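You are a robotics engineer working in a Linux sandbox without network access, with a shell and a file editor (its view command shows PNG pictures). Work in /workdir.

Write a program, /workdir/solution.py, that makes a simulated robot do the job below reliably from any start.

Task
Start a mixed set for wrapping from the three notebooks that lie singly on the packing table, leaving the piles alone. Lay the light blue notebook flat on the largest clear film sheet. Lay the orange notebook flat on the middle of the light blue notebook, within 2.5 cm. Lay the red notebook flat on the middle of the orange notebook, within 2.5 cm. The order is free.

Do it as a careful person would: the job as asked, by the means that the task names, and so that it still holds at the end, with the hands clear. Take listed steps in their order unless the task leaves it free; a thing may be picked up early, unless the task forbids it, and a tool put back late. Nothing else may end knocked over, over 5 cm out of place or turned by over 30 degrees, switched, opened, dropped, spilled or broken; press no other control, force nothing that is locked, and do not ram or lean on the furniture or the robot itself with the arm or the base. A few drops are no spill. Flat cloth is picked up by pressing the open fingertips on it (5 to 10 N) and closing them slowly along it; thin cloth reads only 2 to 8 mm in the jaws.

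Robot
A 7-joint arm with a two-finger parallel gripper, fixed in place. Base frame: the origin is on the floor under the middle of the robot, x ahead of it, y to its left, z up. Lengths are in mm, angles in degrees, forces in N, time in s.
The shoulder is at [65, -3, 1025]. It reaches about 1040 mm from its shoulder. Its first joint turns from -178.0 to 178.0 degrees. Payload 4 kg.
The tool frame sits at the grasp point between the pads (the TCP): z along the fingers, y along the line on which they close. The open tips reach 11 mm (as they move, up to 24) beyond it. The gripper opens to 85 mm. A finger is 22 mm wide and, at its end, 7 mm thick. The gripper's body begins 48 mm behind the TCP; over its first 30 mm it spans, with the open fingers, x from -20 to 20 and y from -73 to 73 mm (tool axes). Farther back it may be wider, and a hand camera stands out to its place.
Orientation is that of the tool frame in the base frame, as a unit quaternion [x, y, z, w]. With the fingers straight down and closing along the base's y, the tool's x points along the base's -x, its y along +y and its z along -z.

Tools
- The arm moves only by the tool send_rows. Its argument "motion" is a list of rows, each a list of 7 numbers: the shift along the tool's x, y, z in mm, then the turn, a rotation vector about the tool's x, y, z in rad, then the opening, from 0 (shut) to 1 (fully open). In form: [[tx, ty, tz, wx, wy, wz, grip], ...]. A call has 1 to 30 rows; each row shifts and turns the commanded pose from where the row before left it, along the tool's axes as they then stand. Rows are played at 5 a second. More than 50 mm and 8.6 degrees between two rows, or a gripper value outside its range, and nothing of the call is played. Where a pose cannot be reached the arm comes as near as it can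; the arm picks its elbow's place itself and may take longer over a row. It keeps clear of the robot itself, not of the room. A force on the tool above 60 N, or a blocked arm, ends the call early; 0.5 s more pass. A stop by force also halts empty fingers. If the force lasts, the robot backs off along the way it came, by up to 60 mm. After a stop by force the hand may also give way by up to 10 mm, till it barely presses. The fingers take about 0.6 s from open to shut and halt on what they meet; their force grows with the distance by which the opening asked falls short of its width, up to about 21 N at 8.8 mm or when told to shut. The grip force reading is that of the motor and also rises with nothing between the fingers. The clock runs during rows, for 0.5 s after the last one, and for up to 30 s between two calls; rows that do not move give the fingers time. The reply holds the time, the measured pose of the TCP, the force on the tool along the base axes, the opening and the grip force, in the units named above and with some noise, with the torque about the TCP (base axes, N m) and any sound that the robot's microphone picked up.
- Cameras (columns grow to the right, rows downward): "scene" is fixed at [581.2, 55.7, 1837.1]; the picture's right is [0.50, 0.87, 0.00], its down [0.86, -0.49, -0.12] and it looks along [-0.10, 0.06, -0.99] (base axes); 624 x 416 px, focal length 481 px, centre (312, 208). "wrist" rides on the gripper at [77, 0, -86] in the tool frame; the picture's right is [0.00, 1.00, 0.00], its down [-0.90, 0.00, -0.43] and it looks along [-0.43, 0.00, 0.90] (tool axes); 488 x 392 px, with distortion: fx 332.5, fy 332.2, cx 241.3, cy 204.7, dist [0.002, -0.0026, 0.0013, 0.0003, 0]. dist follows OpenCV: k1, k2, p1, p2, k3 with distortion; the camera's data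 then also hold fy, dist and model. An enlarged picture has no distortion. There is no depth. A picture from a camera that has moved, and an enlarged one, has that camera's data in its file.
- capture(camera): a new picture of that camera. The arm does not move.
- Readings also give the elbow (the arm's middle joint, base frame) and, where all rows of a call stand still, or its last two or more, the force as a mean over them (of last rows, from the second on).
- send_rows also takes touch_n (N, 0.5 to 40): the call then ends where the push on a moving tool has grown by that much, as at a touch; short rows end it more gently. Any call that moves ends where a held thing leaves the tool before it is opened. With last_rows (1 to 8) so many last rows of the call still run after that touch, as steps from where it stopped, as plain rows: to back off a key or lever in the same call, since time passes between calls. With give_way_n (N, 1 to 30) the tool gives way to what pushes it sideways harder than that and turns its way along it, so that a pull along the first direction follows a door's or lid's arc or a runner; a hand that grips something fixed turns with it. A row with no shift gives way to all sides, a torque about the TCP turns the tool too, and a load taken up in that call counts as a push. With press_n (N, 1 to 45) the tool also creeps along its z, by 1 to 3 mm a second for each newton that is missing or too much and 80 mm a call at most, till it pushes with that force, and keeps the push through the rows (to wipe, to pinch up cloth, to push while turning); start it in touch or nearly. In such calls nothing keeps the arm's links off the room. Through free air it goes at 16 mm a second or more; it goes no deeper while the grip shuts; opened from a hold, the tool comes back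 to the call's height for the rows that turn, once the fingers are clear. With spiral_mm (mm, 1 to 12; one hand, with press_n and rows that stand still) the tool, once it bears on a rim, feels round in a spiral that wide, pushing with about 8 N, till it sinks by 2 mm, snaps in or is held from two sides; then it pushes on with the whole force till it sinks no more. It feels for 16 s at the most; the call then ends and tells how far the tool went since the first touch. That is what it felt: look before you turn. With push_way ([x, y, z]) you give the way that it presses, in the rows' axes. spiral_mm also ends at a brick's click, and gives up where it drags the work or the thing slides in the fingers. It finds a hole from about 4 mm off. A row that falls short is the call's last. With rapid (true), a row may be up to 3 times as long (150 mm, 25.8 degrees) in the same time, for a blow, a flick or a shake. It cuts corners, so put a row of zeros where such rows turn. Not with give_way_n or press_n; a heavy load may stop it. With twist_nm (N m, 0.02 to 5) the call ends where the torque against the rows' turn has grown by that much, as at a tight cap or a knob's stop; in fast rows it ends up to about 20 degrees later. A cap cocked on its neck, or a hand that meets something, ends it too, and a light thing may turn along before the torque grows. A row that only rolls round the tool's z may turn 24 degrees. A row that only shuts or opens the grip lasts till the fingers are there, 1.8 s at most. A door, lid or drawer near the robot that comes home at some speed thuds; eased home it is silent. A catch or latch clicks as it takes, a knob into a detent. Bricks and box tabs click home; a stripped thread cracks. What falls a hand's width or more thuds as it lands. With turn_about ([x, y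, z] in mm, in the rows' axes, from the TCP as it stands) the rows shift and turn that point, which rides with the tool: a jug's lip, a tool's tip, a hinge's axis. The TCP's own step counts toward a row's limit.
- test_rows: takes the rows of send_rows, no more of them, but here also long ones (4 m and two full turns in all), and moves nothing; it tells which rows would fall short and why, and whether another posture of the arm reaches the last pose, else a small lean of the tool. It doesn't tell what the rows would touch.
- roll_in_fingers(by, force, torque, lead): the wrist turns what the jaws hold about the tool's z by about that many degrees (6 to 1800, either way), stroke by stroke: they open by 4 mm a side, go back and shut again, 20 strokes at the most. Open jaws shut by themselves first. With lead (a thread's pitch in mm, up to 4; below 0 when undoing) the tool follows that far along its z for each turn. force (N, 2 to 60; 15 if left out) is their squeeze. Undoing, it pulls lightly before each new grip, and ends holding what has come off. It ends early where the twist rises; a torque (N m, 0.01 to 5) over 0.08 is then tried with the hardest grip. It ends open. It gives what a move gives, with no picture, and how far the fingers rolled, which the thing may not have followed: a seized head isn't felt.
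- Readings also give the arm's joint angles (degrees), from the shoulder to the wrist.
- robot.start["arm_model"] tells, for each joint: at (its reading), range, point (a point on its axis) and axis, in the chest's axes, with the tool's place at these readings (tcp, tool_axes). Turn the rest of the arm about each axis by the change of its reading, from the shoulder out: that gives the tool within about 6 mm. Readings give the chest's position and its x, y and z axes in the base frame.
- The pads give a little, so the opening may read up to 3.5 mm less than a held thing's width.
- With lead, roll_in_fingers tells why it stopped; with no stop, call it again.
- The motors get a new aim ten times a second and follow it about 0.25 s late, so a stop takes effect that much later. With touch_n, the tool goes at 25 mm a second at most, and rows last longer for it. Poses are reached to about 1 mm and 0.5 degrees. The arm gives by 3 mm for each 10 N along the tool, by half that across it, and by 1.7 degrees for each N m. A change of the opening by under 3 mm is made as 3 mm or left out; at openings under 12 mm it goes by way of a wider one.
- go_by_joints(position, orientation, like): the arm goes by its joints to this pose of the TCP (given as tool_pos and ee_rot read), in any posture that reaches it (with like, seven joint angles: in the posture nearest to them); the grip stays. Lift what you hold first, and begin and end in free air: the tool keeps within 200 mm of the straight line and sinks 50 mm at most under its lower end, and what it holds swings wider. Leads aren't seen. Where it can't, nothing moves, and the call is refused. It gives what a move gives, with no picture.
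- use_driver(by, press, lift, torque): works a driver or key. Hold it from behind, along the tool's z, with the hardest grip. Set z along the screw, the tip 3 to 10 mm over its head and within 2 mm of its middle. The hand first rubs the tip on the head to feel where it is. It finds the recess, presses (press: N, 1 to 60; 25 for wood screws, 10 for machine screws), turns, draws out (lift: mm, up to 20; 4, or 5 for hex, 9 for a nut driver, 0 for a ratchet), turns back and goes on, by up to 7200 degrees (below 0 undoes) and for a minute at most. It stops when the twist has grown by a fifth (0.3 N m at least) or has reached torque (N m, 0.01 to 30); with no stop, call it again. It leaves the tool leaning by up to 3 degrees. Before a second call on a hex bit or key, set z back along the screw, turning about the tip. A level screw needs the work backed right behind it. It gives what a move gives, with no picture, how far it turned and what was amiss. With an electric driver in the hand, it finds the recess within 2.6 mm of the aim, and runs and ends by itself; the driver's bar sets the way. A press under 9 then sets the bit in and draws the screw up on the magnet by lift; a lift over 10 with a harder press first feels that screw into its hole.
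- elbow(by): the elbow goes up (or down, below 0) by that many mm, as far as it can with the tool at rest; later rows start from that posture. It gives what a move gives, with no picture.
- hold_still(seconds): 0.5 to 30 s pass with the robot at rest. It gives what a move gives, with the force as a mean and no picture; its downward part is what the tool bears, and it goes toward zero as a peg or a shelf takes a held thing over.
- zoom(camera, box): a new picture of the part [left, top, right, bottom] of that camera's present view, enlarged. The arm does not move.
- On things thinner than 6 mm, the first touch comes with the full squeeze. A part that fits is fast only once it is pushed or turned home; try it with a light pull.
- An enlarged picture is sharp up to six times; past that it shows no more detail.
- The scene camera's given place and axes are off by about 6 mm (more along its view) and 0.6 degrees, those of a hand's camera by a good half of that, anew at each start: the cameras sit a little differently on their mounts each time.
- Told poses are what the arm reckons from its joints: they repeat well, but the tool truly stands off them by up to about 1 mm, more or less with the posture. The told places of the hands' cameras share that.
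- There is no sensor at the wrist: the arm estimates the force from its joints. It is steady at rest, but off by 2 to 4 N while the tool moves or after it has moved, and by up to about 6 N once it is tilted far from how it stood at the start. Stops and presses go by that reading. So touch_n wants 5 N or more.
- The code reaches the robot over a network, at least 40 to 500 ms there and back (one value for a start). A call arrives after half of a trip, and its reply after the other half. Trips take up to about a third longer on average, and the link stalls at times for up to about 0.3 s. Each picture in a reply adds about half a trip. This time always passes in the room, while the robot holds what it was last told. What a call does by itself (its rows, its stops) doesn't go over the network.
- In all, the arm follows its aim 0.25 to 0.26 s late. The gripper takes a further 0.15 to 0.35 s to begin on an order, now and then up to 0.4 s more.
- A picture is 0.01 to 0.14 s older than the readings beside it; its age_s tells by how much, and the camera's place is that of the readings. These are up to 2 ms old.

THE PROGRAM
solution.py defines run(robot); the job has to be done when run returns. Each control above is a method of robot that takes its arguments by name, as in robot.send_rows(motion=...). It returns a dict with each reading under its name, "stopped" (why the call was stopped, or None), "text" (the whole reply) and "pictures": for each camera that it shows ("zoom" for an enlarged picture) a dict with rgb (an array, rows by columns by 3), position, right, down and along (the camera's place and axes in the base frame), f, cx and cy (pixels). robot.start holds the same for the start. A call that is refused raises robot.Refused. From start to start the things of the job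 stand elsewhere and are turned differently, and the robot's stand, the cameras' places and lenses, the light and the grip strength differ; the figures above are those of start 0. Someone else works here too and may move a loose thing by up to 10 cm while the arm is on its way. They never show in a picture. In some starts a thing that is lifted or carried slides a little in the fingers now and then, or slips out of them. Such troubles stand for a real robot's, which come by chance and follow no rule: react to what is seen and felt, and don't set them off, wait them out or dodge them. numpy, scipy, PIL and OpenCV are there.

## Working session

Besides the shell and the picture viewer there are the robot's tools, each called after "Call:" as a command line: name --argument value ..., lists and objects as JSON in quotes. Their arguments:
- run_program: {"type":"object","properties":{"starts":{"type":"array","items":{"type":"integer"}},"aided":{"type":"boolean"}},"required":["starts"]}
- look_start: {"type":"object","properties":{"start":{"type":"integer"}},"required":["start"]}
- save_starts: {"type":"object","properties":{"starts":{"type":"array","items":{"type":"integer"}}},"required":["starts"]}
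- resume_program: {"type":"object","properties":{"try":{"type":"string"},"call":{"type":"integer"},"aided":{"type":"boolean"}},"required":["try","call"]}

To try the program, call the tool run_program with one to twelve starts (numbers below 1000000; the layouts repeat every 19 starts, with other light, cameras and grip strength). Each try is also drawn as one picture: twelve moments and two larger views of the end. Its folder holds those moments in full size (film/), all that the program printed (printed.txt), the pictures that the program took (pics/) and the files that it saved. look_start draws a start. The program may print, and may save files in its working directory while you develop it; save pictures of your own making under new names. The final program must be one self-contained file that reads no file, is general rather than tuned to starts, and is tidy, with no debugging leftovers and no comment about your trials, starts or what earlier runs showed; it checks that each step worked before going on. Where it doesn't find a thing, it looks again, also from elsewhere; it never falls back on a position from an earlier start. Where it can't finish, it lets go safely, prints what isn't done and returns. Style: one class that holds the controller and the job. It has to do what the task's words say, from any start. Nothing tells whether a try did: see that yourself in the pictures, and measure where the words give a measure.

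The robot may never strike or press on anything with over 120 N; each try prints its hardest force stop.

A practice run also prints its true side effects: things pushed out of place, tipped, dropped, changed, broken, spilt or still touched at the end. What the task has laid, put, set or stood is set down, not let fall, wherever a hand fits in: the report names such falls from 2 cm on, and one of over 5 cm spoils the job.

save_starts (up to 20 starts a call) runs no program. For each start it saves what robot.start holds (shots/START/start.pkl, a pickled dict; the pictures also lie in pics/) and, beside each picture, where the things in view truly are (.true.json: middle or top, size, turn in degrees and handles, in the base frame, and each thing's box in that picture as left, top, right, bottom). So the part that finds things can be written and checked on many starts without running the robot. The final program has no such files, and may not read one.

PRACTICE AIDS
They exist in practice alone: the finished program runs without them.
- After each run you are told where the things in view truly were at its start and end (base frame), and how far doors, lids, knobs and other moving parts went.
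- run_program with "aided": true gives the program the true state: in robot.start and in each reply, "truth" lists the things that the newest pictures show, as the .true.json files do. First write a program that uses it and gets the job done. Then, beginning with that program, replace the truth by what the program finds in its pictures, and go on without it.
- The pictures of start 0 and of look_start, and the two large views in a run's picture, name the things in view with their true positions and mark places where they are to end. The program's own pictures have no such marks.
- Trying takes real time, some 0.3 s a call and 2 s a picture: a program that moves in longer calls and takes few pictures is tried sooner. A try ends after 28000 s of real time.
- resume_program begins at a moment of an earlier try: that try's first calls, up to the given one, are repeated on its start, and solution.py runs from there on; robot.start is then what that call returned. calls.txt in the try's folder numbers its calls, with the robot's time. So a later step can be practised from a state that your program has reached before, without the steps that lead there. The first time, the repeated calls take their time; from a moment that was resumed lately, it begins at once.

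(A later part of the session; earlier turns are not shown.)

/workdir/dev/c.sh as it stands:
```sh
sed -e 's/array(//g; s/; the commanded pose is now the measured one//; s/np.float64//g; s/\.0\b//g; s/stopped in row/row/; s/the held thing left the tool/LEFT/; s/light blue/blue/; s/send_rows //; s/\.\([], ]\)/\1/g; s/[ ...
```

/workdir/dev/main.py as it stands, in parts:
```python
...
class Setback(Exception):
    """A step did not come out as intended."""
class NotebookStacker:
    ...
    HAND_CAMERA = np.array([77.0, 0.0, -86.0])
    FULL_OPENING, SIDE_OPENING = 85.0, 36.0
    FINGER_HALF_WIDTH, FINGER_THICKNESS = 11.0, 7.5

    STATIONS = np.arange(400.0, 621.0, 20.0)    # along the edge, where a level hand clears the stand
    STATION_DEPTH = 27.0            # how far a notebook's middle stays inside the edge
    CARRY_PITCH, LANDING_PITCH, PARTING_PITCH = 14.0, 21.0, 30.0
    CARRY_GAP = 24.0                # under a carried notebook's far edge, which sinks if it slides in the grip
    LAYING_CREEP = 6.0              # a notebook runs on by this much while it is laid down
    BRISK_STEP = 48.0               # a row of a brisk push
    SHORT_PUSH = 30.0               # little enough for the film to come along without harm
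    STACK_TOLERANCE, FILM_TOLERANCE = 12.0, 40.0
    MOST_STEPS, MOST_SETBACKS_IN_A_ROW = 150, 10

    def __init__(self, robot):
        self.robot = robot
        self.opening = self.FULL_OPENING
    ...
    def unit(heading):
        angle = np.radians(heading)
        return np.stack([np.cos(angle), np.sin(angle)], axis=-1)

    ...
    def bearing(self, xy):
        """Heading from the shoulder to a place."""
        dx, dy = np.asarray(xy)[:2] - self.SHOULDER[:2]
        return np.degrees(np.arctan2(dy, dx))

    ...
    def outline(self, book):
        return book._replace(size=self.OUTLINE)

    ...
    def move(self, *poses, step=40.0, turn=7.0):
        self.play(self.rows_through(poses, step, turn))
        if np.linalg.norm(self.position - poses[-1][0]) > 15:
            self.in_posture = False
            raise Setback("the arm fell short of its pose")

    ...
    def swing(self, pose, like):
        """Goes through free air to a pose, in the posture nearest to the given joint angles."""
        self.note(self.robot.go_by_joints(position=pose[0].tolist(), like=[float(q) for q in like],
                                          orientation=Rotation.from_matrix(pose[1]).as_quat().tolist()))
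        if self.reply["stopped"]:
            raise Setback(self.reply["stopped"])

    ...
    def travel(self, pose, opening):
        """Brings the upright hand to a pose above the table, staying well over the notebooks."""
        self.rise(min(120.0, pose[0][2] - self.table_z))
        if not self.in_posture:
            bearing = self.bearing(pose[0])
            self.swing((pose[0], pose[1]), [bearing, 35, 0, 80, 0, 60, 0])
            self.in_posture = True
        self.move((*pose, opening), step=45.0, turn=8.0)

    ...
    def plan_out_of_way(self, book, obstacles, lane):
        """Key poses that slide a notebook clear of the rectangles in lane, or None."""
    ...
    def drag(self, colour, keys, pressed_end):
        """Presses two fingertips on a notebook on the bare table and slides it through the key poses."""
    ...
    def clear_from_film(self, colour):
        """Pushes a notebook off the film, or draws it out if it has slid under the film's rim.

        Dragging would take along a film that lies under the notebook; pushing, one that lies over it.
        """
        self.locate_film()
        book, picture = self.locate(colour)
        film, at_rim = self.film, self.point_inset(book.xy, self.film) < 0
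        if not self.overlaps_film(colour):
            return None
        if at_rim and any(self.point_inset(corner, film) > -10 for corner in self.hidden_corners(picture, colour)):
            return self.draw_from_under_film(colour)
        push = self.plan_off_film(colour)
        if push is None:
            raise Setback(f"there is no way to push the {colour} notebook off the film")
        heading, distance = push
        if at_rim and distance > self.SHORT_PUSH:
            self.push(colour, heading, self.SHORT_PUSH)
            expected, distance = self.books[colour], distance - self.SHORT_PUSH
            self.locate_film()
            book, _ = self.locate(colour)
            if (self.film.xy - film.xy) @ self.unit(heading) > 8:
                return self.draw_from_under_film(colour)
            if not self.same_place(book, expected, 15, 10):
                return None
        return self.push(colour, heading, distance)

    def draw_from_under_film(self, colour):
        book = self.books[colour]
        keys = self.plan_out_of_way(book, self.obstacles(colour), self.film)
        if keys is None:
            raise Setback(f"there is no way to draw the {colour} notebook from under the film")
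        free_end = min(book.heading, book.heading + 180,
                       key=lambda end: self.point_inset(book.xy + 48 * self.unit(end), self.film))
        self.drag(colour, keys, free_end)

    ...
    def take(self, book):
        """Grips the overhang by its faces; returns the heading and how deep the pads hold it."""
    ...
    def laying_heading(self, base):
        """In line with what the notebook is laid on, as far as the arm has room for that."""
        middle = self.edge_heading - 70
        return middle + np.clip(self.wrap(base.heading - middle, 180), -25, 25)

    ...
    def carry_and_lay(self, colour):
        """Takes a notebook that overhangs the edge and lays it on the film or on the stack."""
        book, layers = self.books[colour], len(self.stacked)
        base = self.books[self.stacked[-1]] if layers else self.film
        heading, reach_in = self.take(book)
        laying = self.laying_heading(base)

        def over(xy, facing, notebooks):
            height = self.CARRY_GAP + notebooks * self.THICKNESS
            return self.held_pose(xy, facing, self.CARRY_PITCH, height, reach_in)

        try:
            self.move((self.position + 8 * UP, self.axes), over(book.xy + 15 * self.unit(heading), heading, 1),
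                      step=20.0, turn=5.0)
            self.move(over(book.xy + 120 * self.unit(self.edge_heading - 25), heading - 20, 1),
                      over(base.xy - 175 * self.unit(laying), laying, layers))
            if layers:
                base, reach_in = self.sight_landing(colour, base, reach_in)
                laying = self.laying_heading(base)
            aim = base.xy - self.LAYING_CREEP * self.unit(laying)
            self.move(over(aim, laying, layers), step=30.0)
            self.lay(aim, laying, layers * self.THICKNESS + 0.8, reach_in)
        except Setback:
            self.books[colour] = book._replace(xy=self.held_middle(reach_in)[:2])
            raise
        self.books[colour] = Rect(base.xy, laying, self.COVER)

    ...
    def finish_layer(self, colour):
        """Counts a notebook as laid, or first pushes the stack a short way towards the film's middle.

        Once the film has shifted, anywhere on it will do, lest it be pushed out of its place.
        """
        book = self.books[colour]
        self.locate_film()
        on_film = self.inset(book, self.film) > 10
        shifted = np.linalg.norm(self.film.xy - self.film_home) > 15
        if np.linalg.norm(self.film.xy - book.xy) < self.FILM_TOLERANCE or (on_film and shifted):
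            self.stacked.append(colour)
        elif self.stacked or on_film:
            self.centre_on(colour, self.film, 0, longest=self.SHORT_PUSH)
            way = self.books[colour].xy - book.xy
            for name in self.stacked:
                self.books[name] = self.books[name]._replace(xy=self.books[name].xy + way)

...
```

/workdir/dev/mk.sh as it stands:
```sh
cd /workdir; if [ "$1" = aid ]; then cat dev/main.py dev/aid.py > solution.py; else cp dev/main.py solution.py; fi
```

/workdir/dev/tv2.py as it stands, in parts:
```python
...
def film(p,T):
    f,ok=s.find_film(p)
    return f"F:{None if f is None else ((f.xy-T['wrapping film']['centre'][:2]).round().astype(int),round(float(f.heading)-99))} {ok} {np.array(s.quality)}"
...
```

```bash
cd /workdir && cp dev/main.py dev/main_037.py && python3 - <<'EOF'
p='dev/main.py'; s=open(p).read()
s=s.replace('''        if push is None:
            raise Setback(f"there is no way to push the {colour} notebook off the film")
''','''        if push is None:
            return self.inch_off_film(colour)
''')
s=s.replace('''    def draw_from_under_film(self, colour):
''','''    def film_shifted(self):
        return np.linalg.norm(self.film.xy - self.film_home) > 15

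    def inch_off_film(self, colour):
        """Drags a notebook that cannot be pushed a short way, as long as the film has not come along."""
        book = self.books[colour]
        others = [self.outline(other) for name, other in self.books.items() if name != colour]
        keys = self.plan_out_of_way(book, others, self.film)
        if keys is None or self.film_shifted():
            raise Setback(f"there is no way to get the {colour} notebook off the film")
        dx, dy, _ = leg = keys[1] - keys[0]
        end = keys[0] + leg * min(1.0, self.SHORT_PUSH / np.hypot(dx, dy))
        self.drag(colour, np.array([keys[0], end]), np.degrees(np.arctan2(dy, dx)))

    def draw_from_under_film(self, colour):
''')
s=s.replace('''        shifted = np.linalg.norm(self.film.xy - self.film_home) > 15
        if np.linalg.norm(self.film.xy - book.xy) < self.FILM_TOLERANCE or (on_film and shifted):
''','''        if np.linalg.norm(self.film.xy - book.xy) < self.FILM_TOLERANCE or (on_film and self.film_shifted()):
''')
s=s.replace('''        heading, reach_in = self.take(book)
        laying = self.laying_heading(base)

        def over(xy, facing, notebooks):
            height = self.CARRY_GAP + notebooks * self.THICKNESS
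''','''        heading, gripped = self.take(book)
        laying, reach_in = self.laying_heading(base), gripped

        def over(xy, facing, notebooks):
            droop = 0.6 * (gripped - reach_in)
            height = self.CARRY_GAP + notebooks * self.THICKNESS + droop
''')
s=s.replace('''            self.move(over(aim, laying, layers), step=30.0)
''','''            self.move(over(base.xy - 175 * self.unit(laying), laying, layers), over(aim, laying, layers), step=30.0)
''')
open(p,'w').write(s)
EOF
diff dev/main_037.py dev/main.py; awk 'length>120' dev/main.py; time python3 dev/ps2.py 0 150 14; time python3 dev/ps2.py 200 300 8 wide
```

```text
764c764
<             raise Setback(f"there is no way to push the {colour} notebook off the film")
---
>             return self.inch_off_film(colour)
776a777,790
>     def film_shifted(self):
>         return np.linalg.norm(self.film.xy - self.film_home) > 15
> 
>     def inch_off_film(self, colour):
>         """Drags a notebook that cannot be pushed a short way, as long as the film has not come along."""
>         book = self.books[colour]
>         others = [self.outline(other) for name, other in self.books.items() if name != colour]
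>         keys = self.plan_out_of_way(book, others, self.film)
>         if keys is None or self.film_shifted():
>             raise Setback(f"there is no way to get the {colour} notebook off the film")
>         dx, dy, _ = leg = keys[1] - keys[0]
>         end = keys[0] + leg * min(1.0, self.SHORT_PUSH / np.hypot(dx, dy))
>         self.drag(colour, np.array([keys[0], end]), np.degrees(np.arctan2(dy, dx)))
> 
869,870c883,884
<         heading, reach_in = self.take(book)
<         laying = self.laying_heading(base)
---
>         heading, gripped = self.take(book)
>         laying, reach_in = self.laying_heading(base), gripped
873c887,888
<             height = self.CARRY_GAP + notebooks * self.THICKNESS
---
>             droop = 0.6 * (gripped - reach_in)
>             height = self.CARRY_GAP + notebooks * self.THICKNESS + droop
885c900
<             self.move(over(aim, laying, layers), step=30.0)
---
>             self.move(over(base.xy - 175 * self.unit(laying), laying, layers), over(aim, laying, layers), step=30.0)
944,945c959
<         shifted = np.linalg.norm(self.film.xy - self.film_home) > 15
<         if np.linalg.norm(self.film.xy - book.xy) < self.FILM_TOLERANCE or (on_film and shifted):
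---
>         if np.linalg.norm(self.film.xy - book.xy) < self.FILM_TOLERANCE or (on_film and self.film_shifted()):
ok 149 of 150 max steps 7 warn 0
29 False [] gap 9 [ 675. -208.] (array([ 653., -208.]), -82) (array([ 529., -174.]), -65) [] setback: there is no way to get the orange notebook off the 
ok 68 of 100 max steps 18 warn 0
205 False [] gap 19 [ 625. -158.] (array([ 645., -172.]), -73) (array([ 545., -280.]), -89) [] setback: there is no way to get the orange notebook off the 
206 False [] gap 42 [ 725. -208.] (array([ 743., -214.]), -75) (array([ 878., -379.]), -23) [] setback: there is no way to get the orange notebook off the 
207 False [] gap 25 [ 675. -258.] (array([ 664., -258.]), -80) (array([ 521., -344.]), -26) [] setback: there is no way to get the orange notebook off the 
210 False [] gap 18 [ 575. -208.] (array([ 586., -199.]), -79) (array([ 630., -366.]), -30) [] setback: there is no way to get the orange notebook off the 
212 False [] gap 52 [ 675. -208.] (array([ 679., -218.]), -76) (array([ 519., -325.]), -127) ["('drag', 'orange', [[519, -325, -127], [519, -295, -127]])", "('drag', 'orange', [[518, -293, -127], [518, -263, -127]])", "('drag', 'orange', [[518, -261, -127], [519, -231, -127]])"] setback: there is no way to get the orange notebook off the 
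216 False [] gap 19 [ 625. -208.] (array([ 646., -196.]), -76) (array([ 487., -139.]), -160) [] setback: there is no way to get the orange notebook off the 
219 False [] gap 1 [ 675. -208.] (array([ 684., -218.]), -77) (array([ 575., -321.]), -126) [] setback: there is no way to get the orange notebook off the 
220 False [] gap 8 [ 625. -258.] (array([ 645., -274.]), -80) (array([ 646., -442.]), -235) [] setback: there is no way to get the orange notebook off the 
real	1m32.333s
user	2m43.759s
sys	0m1.602s

real	1m6.966s
user	2m11.549s
sys	0m0.734s
```

```bash
cd /workdir && cat runs/02[3-9]_*/printed.txt runs/03*/printed.txt | grep setback | sed 's/row [0-9]*/row N/' | sort | uniq -c | sort -rn; grep -l "moved on the stack" runs/*/printed.txt; python3 dev/ps.py 0 120 5; sh dev/mk.sh aid
```

```text
     42 setback: the notebook left the fingers
     23 setback: forced drop
     20 setback: the large film sheet was not found
     13 setback: the orange notebook was not found
     13 setback: the light blue notebook was no longer under the fingers
     10 setback: there is no free way to the table's edge for the light blue notebook
     10 setback: the red notebook was not found
      6 setback: the light blue notebook has been moved on the stack
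      5 setback: the arm fell short of its pose
      4 setback: the grip missed the notebook
      4 setback: stopped in row N: the held thing left the tool; the commanded pose is now the measured one
      3 setback: there is no way to push the red notebook off the film
      3 setback: the orange notebook was no longer under the fingers
      2 setback: the orange notebook has been moved on the stack
      1 setback: the light blue notebook is no longer under the fingers
runs/032_start123/printed.txt
runs/035_start145/printed.txt
runs/037_start140/printed.txt
ok 120 of 120 max steps 24 max t 5 warn 0
```

```bash
cd /workdir && cat runs/037_start140/printed.txt; sh dev/c.sh runs/037_start140/log.txt | grep -v touch_down | cut -c1-100 | sed -n 1,110p
```

```text
{'orange': [(80, 5, 0)], 'red': [(125, -15, 10)]}
setback: the light blue notebook was no longer under the fingers
setback: the notebook left the fingers
setback: forced drop
setback: the notebook left the fingers
setback: forced drop
setback: the orange notebook has been moved on the stack
setback: the notebook left the fingers
The notebooks are stacked on the film.
9 locate_edge 0 387
15 locate_film 621 -212 98.5 625 -208 760
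20 locate orange 454 297 0 454 306 764 -90 0
23 locate red 638 396 0 637 405 764 -90 0
26 locate blue 627 136 98 631 142 763 -172 0
43 drag orange 454 297 0 466 418 0 477 540 0 46 759.3
46 locate orange 480 539 0 478 549 764 -90 0
50 locate blue 627 135 98 631 142 763 -172 0
65 locate blue 707 167 100 711 173 763 -170 0
65 drag FAILED Setbackthe blue notebook was no longer under the fingers
67 locate blue 707 167 100 711 173 763 -170 0
84 drag blue 707 167 100 507 240 140 414 400 180 46 759.3
89 locate blue 412 396 -2 411 406 763 -92 0
101 take -2 35 7.2 103.6 83.7 14.7 98.5 75.8 75.4 -88.3
102 STOP row 13: LEFT 587.7 18.9 819.1 0 -3.7 -0.4 -3.7
110 locate blue 617 -38 114 623 -32 764 -155 0
113 locate_film 622 -229 95.5 625 -222 760
117 locate blue 618 -37 114 623 -32 764 -155 0
130 push blue 114 130
135 locate blue 568 78 114 571 84 763 -156 0
151 drag blue 568 78 114 477 240 147 414 400 180 46 759.3
155 locate blue 413 391 -2 412 401 763 -91 0
166 take -2 37 7.2 103 83.5 13.8 100.9 77.9 75.6 -90.9
173 in hand 10 -0 60 expected z 61 yaw 0 7.2
182 lay 621 -223 -84 27.2 64.4 19.6 84.3 49.5 59.3 -47.3
186 locate blue 625 -227 96 632 -224 764 -174 0
189 locate_film 622 -225 97 627 -222 760
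195 locate orange 481 540 -1 478 549 764 -90 0
208 push orange 180 67
213 locate orange 416 541 0 414 550 764 -90 0
223 take -0 36 7.2 96.6 86.1 9.4 71.1 80.4 83.7 -65.9
229 in hand 8 0 65 expected z 61 yaw 0 7.2
238 lay 622 -147 -84 29.7 65 11.9 77.6 49.1 70.9 -48.1
242 locate orange 624 -157 94 631 -153 771 -175 0
242 locate_covered blue 627 -226 92 631 -223 764 -174 0
251 push orange 94 95 1
255 locate orange 620 -62 92 626 -58 764 -178 0
255 locate_covered blue 624 -225 96 631 -223 764 -174 0
258 locate_film 622 -225 97 627 -222 760
262 locate orange 620 -62 92 626 -58 764 -178 0
274 push orange 362 90
277 locate orange 705 -60 91 711 -55 764 -178 0
277 locate_covered blue 625 -225 97 631 -223 764 -174 0
280 locate_film 622 -225 97 627 -222 760
283 locate orange 705 -59 92 711 -55 764 -178 0
294 push orange 362 30
298 locate orange 729 -60 91 735 -55 764 -179 0
298 locate_covered blue 626 -225 97 631 -223 764 -174 0
301 locate_film 622 -225 97 627 -222 760
305 locate orange 729 -59 91 735 -55 764 -179 0
320 push orange 91 150
325 locate orange 727 86 91 732 92 764 -179 0
344 drag orange 727 86 91 477 270 158 414 400 180 46 759.3
348 locate orange 414 397 -2 413 407 764 -91 0
359 take -2 35 7.2 99.3 83 9.1 99.3 80.4 80.7 -90.5
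360 STOP row 13: LEFT 595.2 5.8 827 0 -4.8 -1.2 -1.5
368 locate orange 616 -78 102 622 -73 764 -168 0
368 locate_covered blue 624 -226 96 632 -223 764 -174 0
371 locate_film 623 -224 96 627 -222 760
375 locate orange 616 -78 102 622 -73 764 -168 0
386 push orange 372 90
389 locate orange 698 -61 102 704 -56 764 -168 0
389 locate_covered blue 625 -225 96 632 -223 764 -174 0
393 locate_film 622 -225 97 627 -221 760
397 locate orange 699 -61 102 704 -56 764 -168 0
411 push orange 102 150
417 locate orange 671 82 100 676 88 764 -169 0
435 drag orange 671 82 100 507 240 140 414 400 180 46 759.2
439 locate orange 413 397 -1 412 407 764 -91 0
450 take -1 35 7.2 101.2 83.2 11.2 100.2 79.8 78.4 -91.2
455 sight_landing 625 -225 35 -> 624 -225 33 633 -223 764 -174 0
458 in hand 9 -1 70 expected z 64 yaw -2 7.2
467 lay 624 -219 -84 26.8 63.1 17.8 85.2 51.9 60.1 -48.4
472 locate orange 627 -233 95 634 -231 771 -175 0
472 locate_covered blue 626 -224 95 633 -221 764 -174 0
475 locate_film 623 -224 96 628 -221 760
480 locate red 638 396 0 637 405 764 -90 0
495 drag red 638 396 0 526 428 0 414 460 0 42 759.2
498 locate red 420 461 0 419 470 764 -90 0
508 take 0 32 7.2 97.3 83.1 8 90 83.2 82.7 -82.2
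514 in hand 10 1 64 expected z 66 yaw 0 7.2
523 lay 601 -110 -75 37 59.6 11.8 92.4 55.2 63.8 -55.8
527 locate red 605 -114 104 611 -108 772 -165 6
527 locate_covered orange 626 -234 95 634 -231 771 -175 0
536 push red 104 45 2
540 locate red 597 -78 102 603 -72 767 -167 3
540 locate_covered orange 626 -232 94 634 -230 771 -175 0
543 locate_film 624 -223 95 628 -220 760
546 locate red 596 -78 102 603 -72 767 -167 3
558 push red 192 90
562 locate red 502 -97 102 508 -92 764 -168 0
562 locate_covered orange 651 -203 5 635 -231 771 -175 0
564 locate_film 624 -223 95 628 -220 760
568 locate red 502 -97 102 508 -92 764 -168 0
581 push red 102 170
586 locate orange 628 -234 94 635 -231 771 -175 0
586 locate_covered blue 627 -225 95 633 -221 764 -174 0
589 locate_film 624 -223 95 628 -220 760
593 locate red 470 65 101 476 71 764 -168 0
609 drag red 470 65 101 442 233 140 414 400 180 46 759.2
613 locate red 415 400 174 414 410 764 -96 0
624 take -6 35 7.2 96.1 82.9 6 93.5 78.4 84.9 -85.2
629 sight_landing 628 -234 35 -> 639 -232 17 635 -247 771 -176 0
629 STOP row 1: LEFT 608.7 -7.7 833.3 0 -2.6 0.7 -3.4
635 locate red 615 -102 96 622 -96 768 -174 3
635 locate_covered orange 627 -247 94 635 -247 771 -176 0
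638 locate_film 625 -228 95 628 -220 760
641 locate red 615 -101 95 622 -96 768 -174 3
654 push red 185 120
657 locate red 487 -109 94 494 -105 764 -175 0
```

Call:
run_program --starts '[150,151,152,153,154,155,156,157,158,159]' --aided true

```text
start 150: the program ran to its end; ended at 196 s after 119 calls; force stops 0; side effects: none; picture: runs/038_start150/film.png
truly, at the start (base frame, mm): light blue notebook middle [647.0, 157.0, 763.0], turned -88.0 degrees; wrapping film middle [675.0, -258.0, 760.0], its own corners [[472.0, -78.0, 760.0], [537.0, -492.0, 760.0], [878.0, -438.0, 760.0], [813.0, -24.0, 760.0]], 100% lying open; orange notebook middle [582.0, 309.0, 764.0], turned -90.0 degrees; red notebook middle [706.0, 430.0, 764.0], turned -90.0 degrees
truly, at the end (base frame, mm): light blue notebook middle [677.0, -266.0, 764.0], turned -171.0 degrees; wrapping film middle [675.0, -258.0, 760.0], its own corners [[472.0, -78.0, 760.0], [537.0, -493.0, 760.0], [878.0, -439.0, 760.0], [813.0, -24.0, 760.0]], 100% lying open; orange notebook middle [675.0, -260.0, 771.0], turned -172.0 degrees; red notebook middle [673.0, -258.0, 778.0], turned -173.0 degrees
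truly, parts that move: cover of the light blue notebook turns from 0 (shut) to 170 (open) degrees: -0 at the start, -0 to -0 on the way, -0 at the end; tape roll turns from 0 (shut) to 360 (open) degrees: -0 at the start, -0 to -0 on the way, -0 at the end
The notebooks are stacked on the film.

start 151: the program ran to its end; ended at 198 s after 117 calls; force stops 0; side effects: none; picture: runs/038_start151/film.png
truly, at the start (base frame, mm): light blue notebook middle [774.0, 147.0, 763.0], turned -29.0 degrees; wrapping film middle [675.0, -208.0, 760.0], its own corners [[472.0, -28.0, 760.0], [537.0, -443.0, 760.0], [878.0, -389.0, 760.0], [813.0, 26.0, 760.0]], 100% lying open; orange notebook middle [521.0, 328.0, 764.0], turned -90.0 degrees; red notebook middle [550.0, 616.0, 764.0], turned -90.0 degrees; cover of the light blue notebook middle [777.0, 145.0, 767.0], turned to -0.0 degrees (shut 0.0, open 170.0)
truly, at the end (base frame, mm): light blue notebook middle [680.0, -216.0, 764.0], turned -171.0 degrees; wrapping film middle [675.0, -208.0, 760.0], its own corners [[472.0, -28.0, 760.0], [537.0, -443.0, 760.0], [878.0, -389.0, 760.0], [813.0, 26.0, 760.0]], 100% lying open; orange notebook middle [681.0, -218.0, 771.0], turned -171.0 degrees; red notebook middle [681.0, -214.0, 778.0], turned -171.0 degrees
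truly, parts that move: cover of the light blue notebook turns from 0 (shut) to 170 (open) degrees: -0 at the start, -0 to -0 on the way, -0 at the end; tape roll turns from 0 (shut) to 360 (open) degrees: -0 at the start, -0 to -0 on the way, -0 at the end
The notebooks are stacked on the film.

start 152: the program ran to its end; ended at 256 s after 128 calls; force stops 0; side effects: none; picture: runs/038_start152/film.png
truly, at the start (base frame, mm): light blue notebook middle [562.0, 105.0, 763.0], turned 170.0 degrees; wrapping film middle [625.0, -208.0, 760.0], its own corners [[422.0, -28.0, 760.0], [487.0, -442.0, 760.0], [828.0, -389.0, 760.0], [763.0, 26.0, 760.0]], 100% lying open; orange notebook middle [662.0, 342.0, 764.0], turned -90.0 degrees; red notebook middle [645.0, 590.0, 764.0], turned -90.0 degrees
truly, at the end (base frame, mm): light blue notebook middle [618.0, -208.0, 764.0], turned 9.0 degrees; wrapping film middle [625.0, -208.0, 760.0], its own corners [[422.0, -28.0, 760.0], [487.0, -443.0, 760.0], [828.0, -389.0, 760.0], [762.0, 26.0, 760.0]], 100% lying open; orange notebook middle [623.0, -202.0, 771.0], turned -172.0 degrees; red notebook middle [621.0, -202.0, 778.0], turned -172.0 degrees
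truly, parts that move: cover of the light blue notebook turns from 0 (shut) to 170 (open) degrees: -0 at the start, -0 to -0 on the way, -0 at the end; tape roll turns from 0 (shut) to 360 (open) degrees: -0 at the start, -0 to -0 on the way, -0 at the end
The notebooks are stacked on the film.

start 153: the program ran to its end; ended at 240 s after 131 calls; force stops 0; side effects: none; picture: runs/038_start153/film.png
truly, at the start (base frame, mm): light blue notebook middle [478.0, 137.0, 763.0], turned 69.0 degrees; wrapping film middle [575.0, -208.0, 760.0], its own corners [[372.0, -28.0, 760.0], [437.0, -442.0, 760.0], [778.0, -388.0, 760.0], [713.0, 26.0, 760.0]], 100% lying open; orange notebook middle [399.0, 315.0, 764.0], turned -90.0 degrees; red notebook middle [686.0, 404.0, 764.0], turned -90.0 degrees; cover of the light blue notebook middle [479.0, 141.0, 767.0], turned to -0.0 degrees (shut 0.0, open 170.0)
truly, at the end (base frame, mm): light blue notebook middle [572.0, -209.0, 764.0], turned 8.0 degrees; wrapping film middle [575.0, -208.0, 760.0], its own corners [[372.0, -28.0, 760.0], [438.0, -443.0, 760.0], [778.0, -388.0, 760.0], [712.0, 26.0, 760.0]], 100% lying open; orange notebook middle [578.0, -205.0, 771.0], turned -171.0 degrees; red notebook middle [577.0, -202.0, 778.0], turned -171.0 degrees
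truly, parts that move: cover of the light blue notebook turns from 0 (shut) to 170 (open) degrees: -0 at the start, -0 to -0 on the way, -0 at the end; tape roll turns from 0 (shut) to 360 (open) degrees: -0 at the start, -0 to -0 on the way, -0 at the end
The notebooks are stacked on the film.

start 154: the program ran to its end; ended at 329 s after 180 calls; force stops 0; side effects: none; picture: runs/038_start154/film.png
truly, at the start (base frame, mm): light blue notebook middle [677.0, 90.0, 763.0], turned -142.0 degrees; wrapping film middle [675.0, -158.0, 760.0], its own corners [[472.0, 22.0, 760.0], [537.0, -393.0, 760.0], [878.0, -339.0, 760.0], [813.0, 76.0, 760.0]], 100% lying open; orange notebook middle [625.0, 308.0, 764.0], turned -90.0 degrees; red notebook middle [522.0, 559.0, 764.0], turned -90.0 degrees; cover of the light blue notebook middle [674.0, 87.0, 767.0], turned to -0.0 degrees (shut 0.0, open 170.0)
truly, at the end (base frame, mm): light blue notebook middle [676.0, -160.0, 764.0], turned -171.0 degrees; wrapping film middle [675.0, -154.0, 760.0], its own corners [[471.0, 25.0, 760.0], [540.0, -390.0, 760.0], [880.0, -333.0, 760.0], [811.0, 81.0, 760.0]], 100% lying open; orange notebook middle [673.0, -156.0, 771.0], turned -171.0 degrees; red notebook middle [672.0, -154.0, 778.0], turned -172.0 degrees
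truly, parts that move: cover of the light blue notebook turns from 0 (shut) to 170 (open) degrees: -0 at the start, -0 to -0 on the way, -0 at the end; tape roll turns from 0 (shut) to 360 (open) degrees: -0 at the start, -0 to -0 on the way, -0 at the end
setback: the grip missed the notebook
The notebooks are stacked on the film.

start 155: the program ran to its end; ended at 374 s after 201 calls; force stops 0; side effects: none; picture: runs/038_start155/film.png
truly, at the start (base frame, mm): light blue notebook middle [514.0, 39.0, 763.0], turned 14.0 degrees; wrapping film middle [675.0, -208.0, 760.0], its own corners [[472.0, -28.0, 760.0], [537.0, -443.0, 760.0], [878.0, -389.0, 760.0], [813.0, 26.0, 760.0]], 100% lying open; orange notebook middle [765.0, 175.0, 764.0], turned -90.0 degrees; red notebook middle [625.0, 602.0, 764.0], turned -90.0 degrees; cover of the light blue notebook middle [518.0, 40.0, 767.0], turned to -0.0 degrees (shut 0.0, open 170.0)
truly, at the end (base frame, mm): light blue notebook middle [679.0, -153.0, 764.0], turned 14.0 degrees; wrapping film middle [681.0, -187.0, 760.0], its own corners [[461.0, -29.0, 760.0], [570.0, -434.0, 760.0], [903.0, -344.0, 760.0], [789.0, 61.0, 760.0]], 100% lying open; orange notebook middle [692.0, -155.0, 771.0], turned -173.0 degrees; red notebook middle [692.0, -154.0, 778.0], turned -174.0 degrees
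truly, parts that move: cover of the light blue notebook turns from 0 (shut) to 170 (open) degrees: -0 at the start, -0 to -0 on the way, -0 at the end; tape roll turns from 0 (shut) to 360 (open) degrees: -0 at the start, -0 to -0 on the way, -0 at the end
setback: the grip missed the notebook
setback: the notebook left the fingers
setback: the notebook left the fingers
The notebooks are stacked on the film.

start 156: the program ran to its end; ended at 199 s after 129 calls; force stops 0; side effects: none; picture: runs/038_start156/film.png
truly, at the start (base frame, mm): light blue notebook middle [731.0, 275.0, 763.0], turned -80.0 degrees; wrapping film middle [675.0, -208.0, 760.0], its own corners [[472.0, -28.0, 760.0], [537.0, -442.0, 760.0], [878.0, -388.0, 760.0], [813.0, 26.0, 760.0]], 100% lying open; orange notebook middle [595.0, 125.0, 764.0], turned -90.0 degrees; red notebook middle [516.0, 392.0, 764.0], turned -90.0 degrees; cover of the light blue notebook middle [732.0, 271.0, 767.0], turned to -0.0 degrees (shut 0.0, open 170.0)
truly, at the end (base frame, mm): light blue notebook middle [676.0, -204.0, 764.0], turned -170.0 degrees; wrapping film middle [675.0, -208.0, 760.0], its own corners [[472.0, -28.0, 760.0], [537.0, -442.0, 760.0], [878.0, -388.0, 760.0], [813.0, 26.0, 760.0]], 100% lying open; orange notebook middle [671.0, -197.0, 771.0], turned -170.0 degrees; red notebook middle [671.0, -194.0, 778.0], turned -170.0 degrees
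truly, parts that move: cover of the light blue notebook turns from 0 (shut) to 170 (open) degrees: -0 at the start, -0 to -0 on the way, -0 at the end; tape roll turns from 0 (shut) to 360 (open) degrees: -0 at the start, -0 to -0 on the way, -0 at the end
The notebooks are stacked on the film.

start 157: the program ran to its end; ended at 339 s after 206 calls; force stops 0; side effects: none; picture: runs/038_start157/film.png
truly, at the start (base frame, mm): light blue notebook middle [492.0, 127.0, 763.0], turned 99.0 degrees; wrapping film middle [625.0, -258.0, 760.0], its own corners [[422.0, -78.0, 760.0], [487.0, -492.0, 760.0], [828.0, -439.0, 760.0], [763.0, -24.0, 760.0]], 100% lying open; orange notebook middle [672.0, 239.0, 764.0], turned -90.0 degrees; red notebook middle [687.0, 404.0, 764.0], turned -90.0 degrees; cover of the light blue notebook middle [491.0, 131.0, 767.0], turned to -0.0 degrees (shut 0.0, open 170.0)
truly, at the end (base frame, mm): light blue notebook middle [627.0, -278.0, 764.0], turned 10.0 degrees; wrapping film middle [627.0, -269.0, 760.0], its own corners [[421.0, -92.0, 760.0], [493.0, -506.0, 760.0], [833.0, -447.0, 760.0], [761.0, -33.0, 760.0]], 100% lying open; orange notebook middle [639.0, -275.0, 771.0], turned -169.0 degrees; red notebook middle [640.0, -274.0, 778.0], turned -169.0 degrees
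truly, parts that move: cover of the light blue notebook turns from 0 (shut) to 170 (open) degrees: -0 at the start, -0 to -0 on the way, -0 at the end; tape roll turns from 0 (shut) to 360 (open) degrees: -0 at the start, -0 to -0 on the way, -0 at the end
setback: the notebook left the fingers
setback: the orange notebook was no longer under the fingers
setback: the notebook left the fingers
The notebooks are stacked on the film.

start 158: the program ran to its end; ended at 191 s after 117 calls; force stops 0; side effects: none; picture: runs/038_start158/film.png
truly, at the start (base frame, mm): light blue notebook middle [461.0, 360.0, 763.0], turned 20.0 degrees; wrapping film middle [625.0, -158.0, 760.0], its own corners [[422.0, 22.0, 760.0], [487.0, -392.0, 760.0], [828.0, -339.0, 760.0], [763.0, 76.0, 760.0]], 100% lying open; orange notebook middle [685.0, 273.0, 764.0], turned -90.0 degrees; red notebook middle [655.0, 607.0, 764.0], turned -90.0 degrees; cover of the light blue notebook middle [465.0, 361.0, 767.0], turned to -0.0 degrees (shut 0.0, open 170.0)
truly, at the end (base frame, mm): light blue notebook middle [621.0, -159.0, 764.0], turned 8.0 degrees; wrapping film middle [624.0, -160.0, 760.0], its own corners [[419.0, 19.0, 760.0], [489.0, -396.0, 760.0], [829.0, -338.0, 760.0], [759.0, 76.0, 760.0]], 100% lying open; orange notebook middle [631.0, -154.0, 771.0], turned -172.0 degrees; red notebook middle [629.0, -151.0, 778.0], turned -173.0 degrees
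truly, parts that move: cover of the light blue notebook turns from 0 (shut) to 170 (open) degrees: -0 at the start, -0 to -0 on the way, -0 at the end; tape roll turns from 0 (shut) to 360 (open) degrees: -0 at the start, -0 to -0 on the way, -0 at the end
The notebooks are stacked on the film.

start 159: the program ran to its end; ended at 230 s after 141 calls; force stops 0; side effects: none; picture: runs/038_start159/film.png
truly, at the start (base frame, mm): light blue notebook middle [631.0, 142.0, 763.0], turned -172.0 degrees; wrapping film middle [625.0, -208.0, 760.0], its own corners [[422.0, -28.0, 760.0], [487.0, -442.0, 760.0], [828.0, -389.0, 760.0], [763.0, 26.0, 760.0]], 100% lying open; orange notebook middle [454.0, 306.0, 764.0], turned -90.0 degrees; red notebook middle [637.0, 405.0, 764.0], turned -90.0 degrees
truly, at the end (base frame, mm): light blue notebook middle [633.0, -213.0, 764.0], turned -171.0 degrees; wrapping film middle [625.0, -208.0, 760.0], its own corners [[422.0, -28.0, 760.0], [487.0, -443.0, 760.0], [828.0, -389.0, 760.0], [763.0, 26.0, 760.0]], 100% lying open; orange notebook middle [627.0, -211.0, 771.0], turned -171.0 degrees; red notebook middle [625.0, -209.0, 778.0], turned -171.0 degrees
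truly, parts that move: cover of the light blue notebook turns from 0 (shut) to 170 (open) degrees: -0 at the start, -0 to -0 on the way, -0 at the end; tape roll turns from 0 (shut) to 360 (open) degrees: -0 at the start, -0 to -0 on the way, -0 at the end
setback: the orange notebook was no longer under the fingers
The notebooks are stacked on the film.
```

```bash
cd /workdir; for s in 155 154; do echo == $s; sh dev/c.sh runs/038_start$s/log.txt | grep -v touch_down | cut -c1-100; done
```

```text
== 155
9 locate_edge 0 437
14 locate_film 682 -213 98.5 675 -208 760
19 locate orange 771 173 0 765 175 764 -90 0
23 locate red 628 602 0 625 602 764 -90 0
28 locate blue 521 40 104 514 39 763 14 0
31 locate_film 683 -218 98.5 675 -208 760
34 locate blue 521 40 104 514 39 763 14 0
47 push blue 104 30
53 locate blue 515 68 104 507 67 763 14 0
72 drag blue 515 68 104 489 234 142 464 400 180 46 759.5
76 locate blue 472 391 176 468 385 763 87 0
92 take FAILED Setbackthe grip missed the notebook
101 locate blue 558 381 -2 554 376 763 88 0
112 STOP row 3: LEFT 512 460.2 796.4 46.1 -0.7 -0.2 0.4
114 drag blue 558 381 -2 511 421 -1 464 460 0 46 759.6
117 locate blue 466 461 0 463 455 763 90 0
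127 take -0 36 7 101.2 85.7 23.3 88.2 76.2 68.4 -78.6
133 STOP row 6: LEFT 666 -106 820 0 0.1 -0.3 -0.1
140 locate blue 684 -186 97 676 -184 764 7 0
143 locate_film 683 -218 98.5 675 -213 760
147 locate orange 770 173 0 765 175 764 -90 0
163 drag orange 770 173 0 617 286 0 464 400 0 46 759.6
166 locate orange 468 398 0 464 398 764 -90 0
177 take -0 34 7 99.1 84.4 18.4 100.4 83.3 71.2 -92.1
178 STOP row 12: LEFT 640.3 83 828 0 -1.7 -0.6 2.4
185 locate orange 671 61 120 669 62 764 -151 0
188 locate_film 683 -218 98.5 675 -214 761
192 locate orange 671 60 119 669 62 764 -151 0
204 push orange 119 30
209 locate_film 690 -196 104.5 681 -187 761
213 locate orange 657 86 118 655 88 764 -152 0
227 drag orange 657 86 118 647 150 118 647 150 118 46 759.5
232 locate orange 648 151 118 646 152 764 -151 0
247 drag orange 648 151 118 556 275 149 464 400 180 46 759.5
252 locate orange 472 401 174 468 401 764 -97 0
263 take -6 30 7 99.4 84.9 20.2 92.7 74.3 71.2 -82.2
268 sight_landing 684 -186 30 -> 693 -179 12 679 -158 764 14 0
271 in hand 1 0 69 expected z 86 yaw -1 7
280 lay 692 -173 -83 28.5 70 21.3 65.8 42.4 67.7 -35.8
284 locate orange 694 -171 97 692 -169 771 -173 0
284 locate_covered blue 691 -157 100 679 -158 764 14 0
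294 push orange 97 15 1
298 locate orange 692 -159 96 691 -157 771 -173 0
298 locate_covered blue 692 -159 96 678 -154 764 14 0
301 locate_film 690 -196 104.5 681 -187 760
306 locate red 629 602 0 625 602 764 -90 0
320 drag red 629 602 0 547 541 0 464 480 0 35 759.5
323 locate red 468 486 176 465 486 764 -94 0
333 take -4 33 7 95.2 85.5 15.4 78.1 77.7 77.8 -71
339 sight_landing 692 -159 33 -> 691 -159 30 691 -157 771 -173 0
342 in hand -1 -0 78 expected z 68 yaw 0 7
352 lay 691 -153 -84 27.1 69.5 15 62.6 46 73.5 -37.3
356 locate red 694 -175 96 692 -173 778 -174 0
356 locate_covered orange 691 -155 96 691 -156 771 -173 0
366 push red 96 20 2
370 locate red 693 -156 96 692 -154 778 -174 0
370 locate_covered orange 693 -156 96 692 -155 771 -173 0
370 locate_covered blue 693 -156 96 679 -153 764 14 0
374 locate_film 690 -196 104.5 681 -187 760
== 154
9 locate_edge -1 423
14 locate_film 669 -159 98.5 675 -158 760
19 locate orange 623 304 0 625 308 764 -90 0
22 locate red 520 553 0 522 559 764 -90 0
27 locate blue 672 87 128 677 90 763 -142 0
30 locate_film 670 -159 99 675 -158 760
34 locate blue 672 87 128 677 90 763 -142 0
48 push blue 128 30
53 locate_film 670 -159 99 676 -158 760
57 locate blue 652 112 128 657 115 763 -142 0
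71 push blue 128 50
75 locate blue 620 152 127 625 155 763 -142 0
89 drag orange 623 304 0 729 377 0 729 377 0 42 759.7
92 locate orange 729 378 0 731 382 764 -90 0
96 locate blue 620 152 127 625 155 763 -142 0
114 drag blue 620 152 127 538 272 153 457 392 179 46 759.6
117 locate blue 457 392 -2 460 397 763 -91 0
133 take FAILED Setbackthe grip missed the notebook
143 locate blue 535 340 177 538 345 763 -92 0
157 drag blue 535 340 177 496 366 178 457 392 179 46 759.7
160 locate blue 459 392 -1 462 397 763 -90 0
170 take -1 36 7.3 100.5 84.5 19.1 100.9 81.4 70.2 -91.9
178 in hand 6 -0 65 expected z 62 yaw 0 7.3
188 lay 669 -153 -81 31.5 67.5 19.9 73.3 44.4 64.7 -40.7
192 locate blue 671 -160 99 676 -160 764 -171 0
195 locate_film 669 -154 99 675 -154 760
200 locate orange 728 377 0 731 382 764 -90 0
216 drag orange 728 377 0 699 378 -1 457 432 -1 42 759.8
221 locate orange 527 421 0 529 426 764 -90 0
233 push orange 179 70
237 locate orange 455 425 -1 457 431 764 -91 0
247 take -1 36 7.3 98.5 84 16.3 94.8 81.3 74.2 -86.3
252 sight_landing 671 -160 36 -> 668 -160 34 676 -160 764 -171 0
254 in hand 6 0 65 expected z 63 yaw 0 7.3
264 lay 667 -154 -81 30.3 66.8 17.3 73.2 46.8 66.9 -41.7
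267 locate orange 668 -154 98 673 -155 771 -171 0
267 locate_covered blue 668 -154 98 676 -160 764 -171 0
270 locate_film 669 -154 99 675 -154 760
276 locate red 520 554 0 522 559 764 -90 0
289 push red 179 60
293 locate red 456 554 -1 458 560 764 -91 0
303 take -1 36 7.3 94.9 87.7 14.8 66.5 78.6 79.1 -62.1
309 sight_landing 668 -154 36 -> 668 -155 36 673 -155 771 -171 0
312 in hand 4 0 64 expected z 61 yaw 0 7.3
321 lay 667 -149 -82 28.6 66.3 13.4 71.7 49.4 70.4 -42.5
325 locate red 667 -154 98 672 -154 778 -172 0
325 locate_covered orange 667 -154 98 673 -156 771 -171 0
325 locate_covered blue 667 -154 98 676 -160 764 -171 0
328 locate_film 669 -154 99 675 -154 760
```

View /workdir/runs/038_start155/film.png

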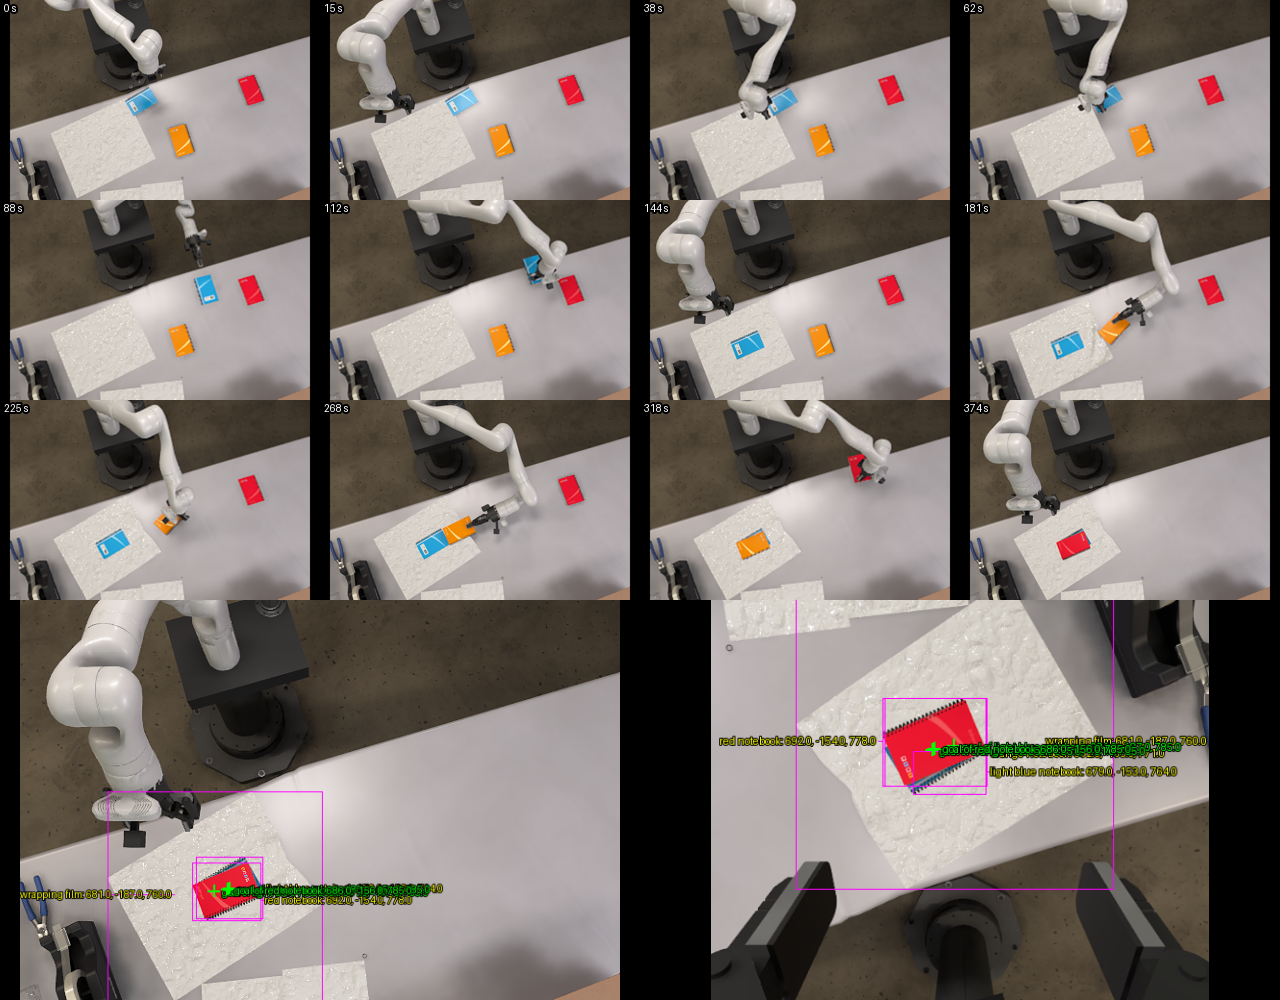

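```bash
cd /workdir && python3 - <<'EOF'
p='dev/main.py'; s=open(p).read()
s=s.replace('''    LAYING_CREEP = 6.0  ''','''    APPROACH = 175.0                # the last, straight part of a carry
    LAYING_CREEP = 6.0  ''')
s=s.replace('''over(base.xy - 175 * self.unit(laying), laying, layers))
''','''over(base.xy - self.APPROACH * self.unit(laying), laying, layers))
''')
s=s.replace('''            self.move(over(base.xy - 175 * self.unit(laying), laying, layers), over(aim, laying, layers), step=30.0)
''','''            self.move(over(base.xy - self.APPROACH * self.unit(laying), laying, layers), over(aim, laying, layers),
                      step=30.0)
''')
s=s.replace('''            bearing = self.bearing(pose[0])
            self.swing((pose[0], pose[1]), [bearing, 35, 0, 80, 0, 60, 0])
''','''            self.swing(pose, [self.bearing(pose[0]), 35, 0, 80, 0, 60, 0])
''')
s=s.replace('''            droop = 0.6 * (gripped - reach_in)
''','''            droop = 0.6 * (gripped - reach_in)      # a notebook that has slid outwards hangs lower
''')
open(p,'w').write(s)
EOF
awk 'length>120' dev/main.py; grep -n "175\|APPROACH" dev/main.py; sh dev/mk.sh final; python3 -m pyflakes solution.py 2>/dev/null; python3 -c "import ast;ast.parse(open('solution.py').read())"; cmp solution.py dev/main.py; sed -n '/def carry_and_lay/,/def lay/p' solution.py
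```

```text
43:    APPROACH = 175.0                # the last, straight part of a carry
895:                      over(base.xy - self.APPROACH * self.unit(laying), laying, layers))
900:            self.move(over(base.xy - self.APPROACH * self.unit(laying), laying, layers), over(aim, laying, layers),
    def carry_and_lay(self, colour):
        """Takes a notebook that overhangs the edge and lays it on the film or on the stack."""
        book, layers = self.books[colour], len(self.stacked)
        base = self.books[self.stacked[-1]] if layers else self.film
        heading, gripped = self.take(book)
        laying, reach_in = self.laying_heading(base), gripped

        def over(xy, facing, notebooks):
            droop = 0.6 * (gripped - reach_in)      # a notebook that has slid outwards hangs lower
            height = self.CARRY_GAP + notebooks * self.THICKNESS + droop
            return self.held_pose(xy, facing, self.CARRY_PITCH, height, reach_in)

        try:
            self.move((self.position + 8 * UP, self.axes), over(book.xy + 15 * self.unit(heading), heading, 1),
                      step=20.0, turn=5.0)
            self.move(over(book.xy + 120 * self.unit(self.edge_heading - 25), heading - 20, 1),
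                      over(base.xy - self.APPROACH * self.unit(laying), laying, layers))
            if layers:
                base, reach_in = self.sight_landing(colour, base, reach_in)
                laying = self.laying_heading(base)
            aim = base.xy - self.LAYING_CREEP * self.unit(laying)
            self.move(over(base.xy - self.APPROACH * self.unit(laying), laying, layers), over(aim, laying, layers),
                      step=30.0)
            self.lay(aim, laying, layers * self.THICKNESS + 0.8, reach_in)
        except Setback:
            self.books[colour] = book._replace(xy=self.held_middle(reach_in)[:2])
            raise
        self.books[colour] = Rect(base.xy, laying, self.COVER)

    def lay(self, xy, heading, height, reach_in):
```

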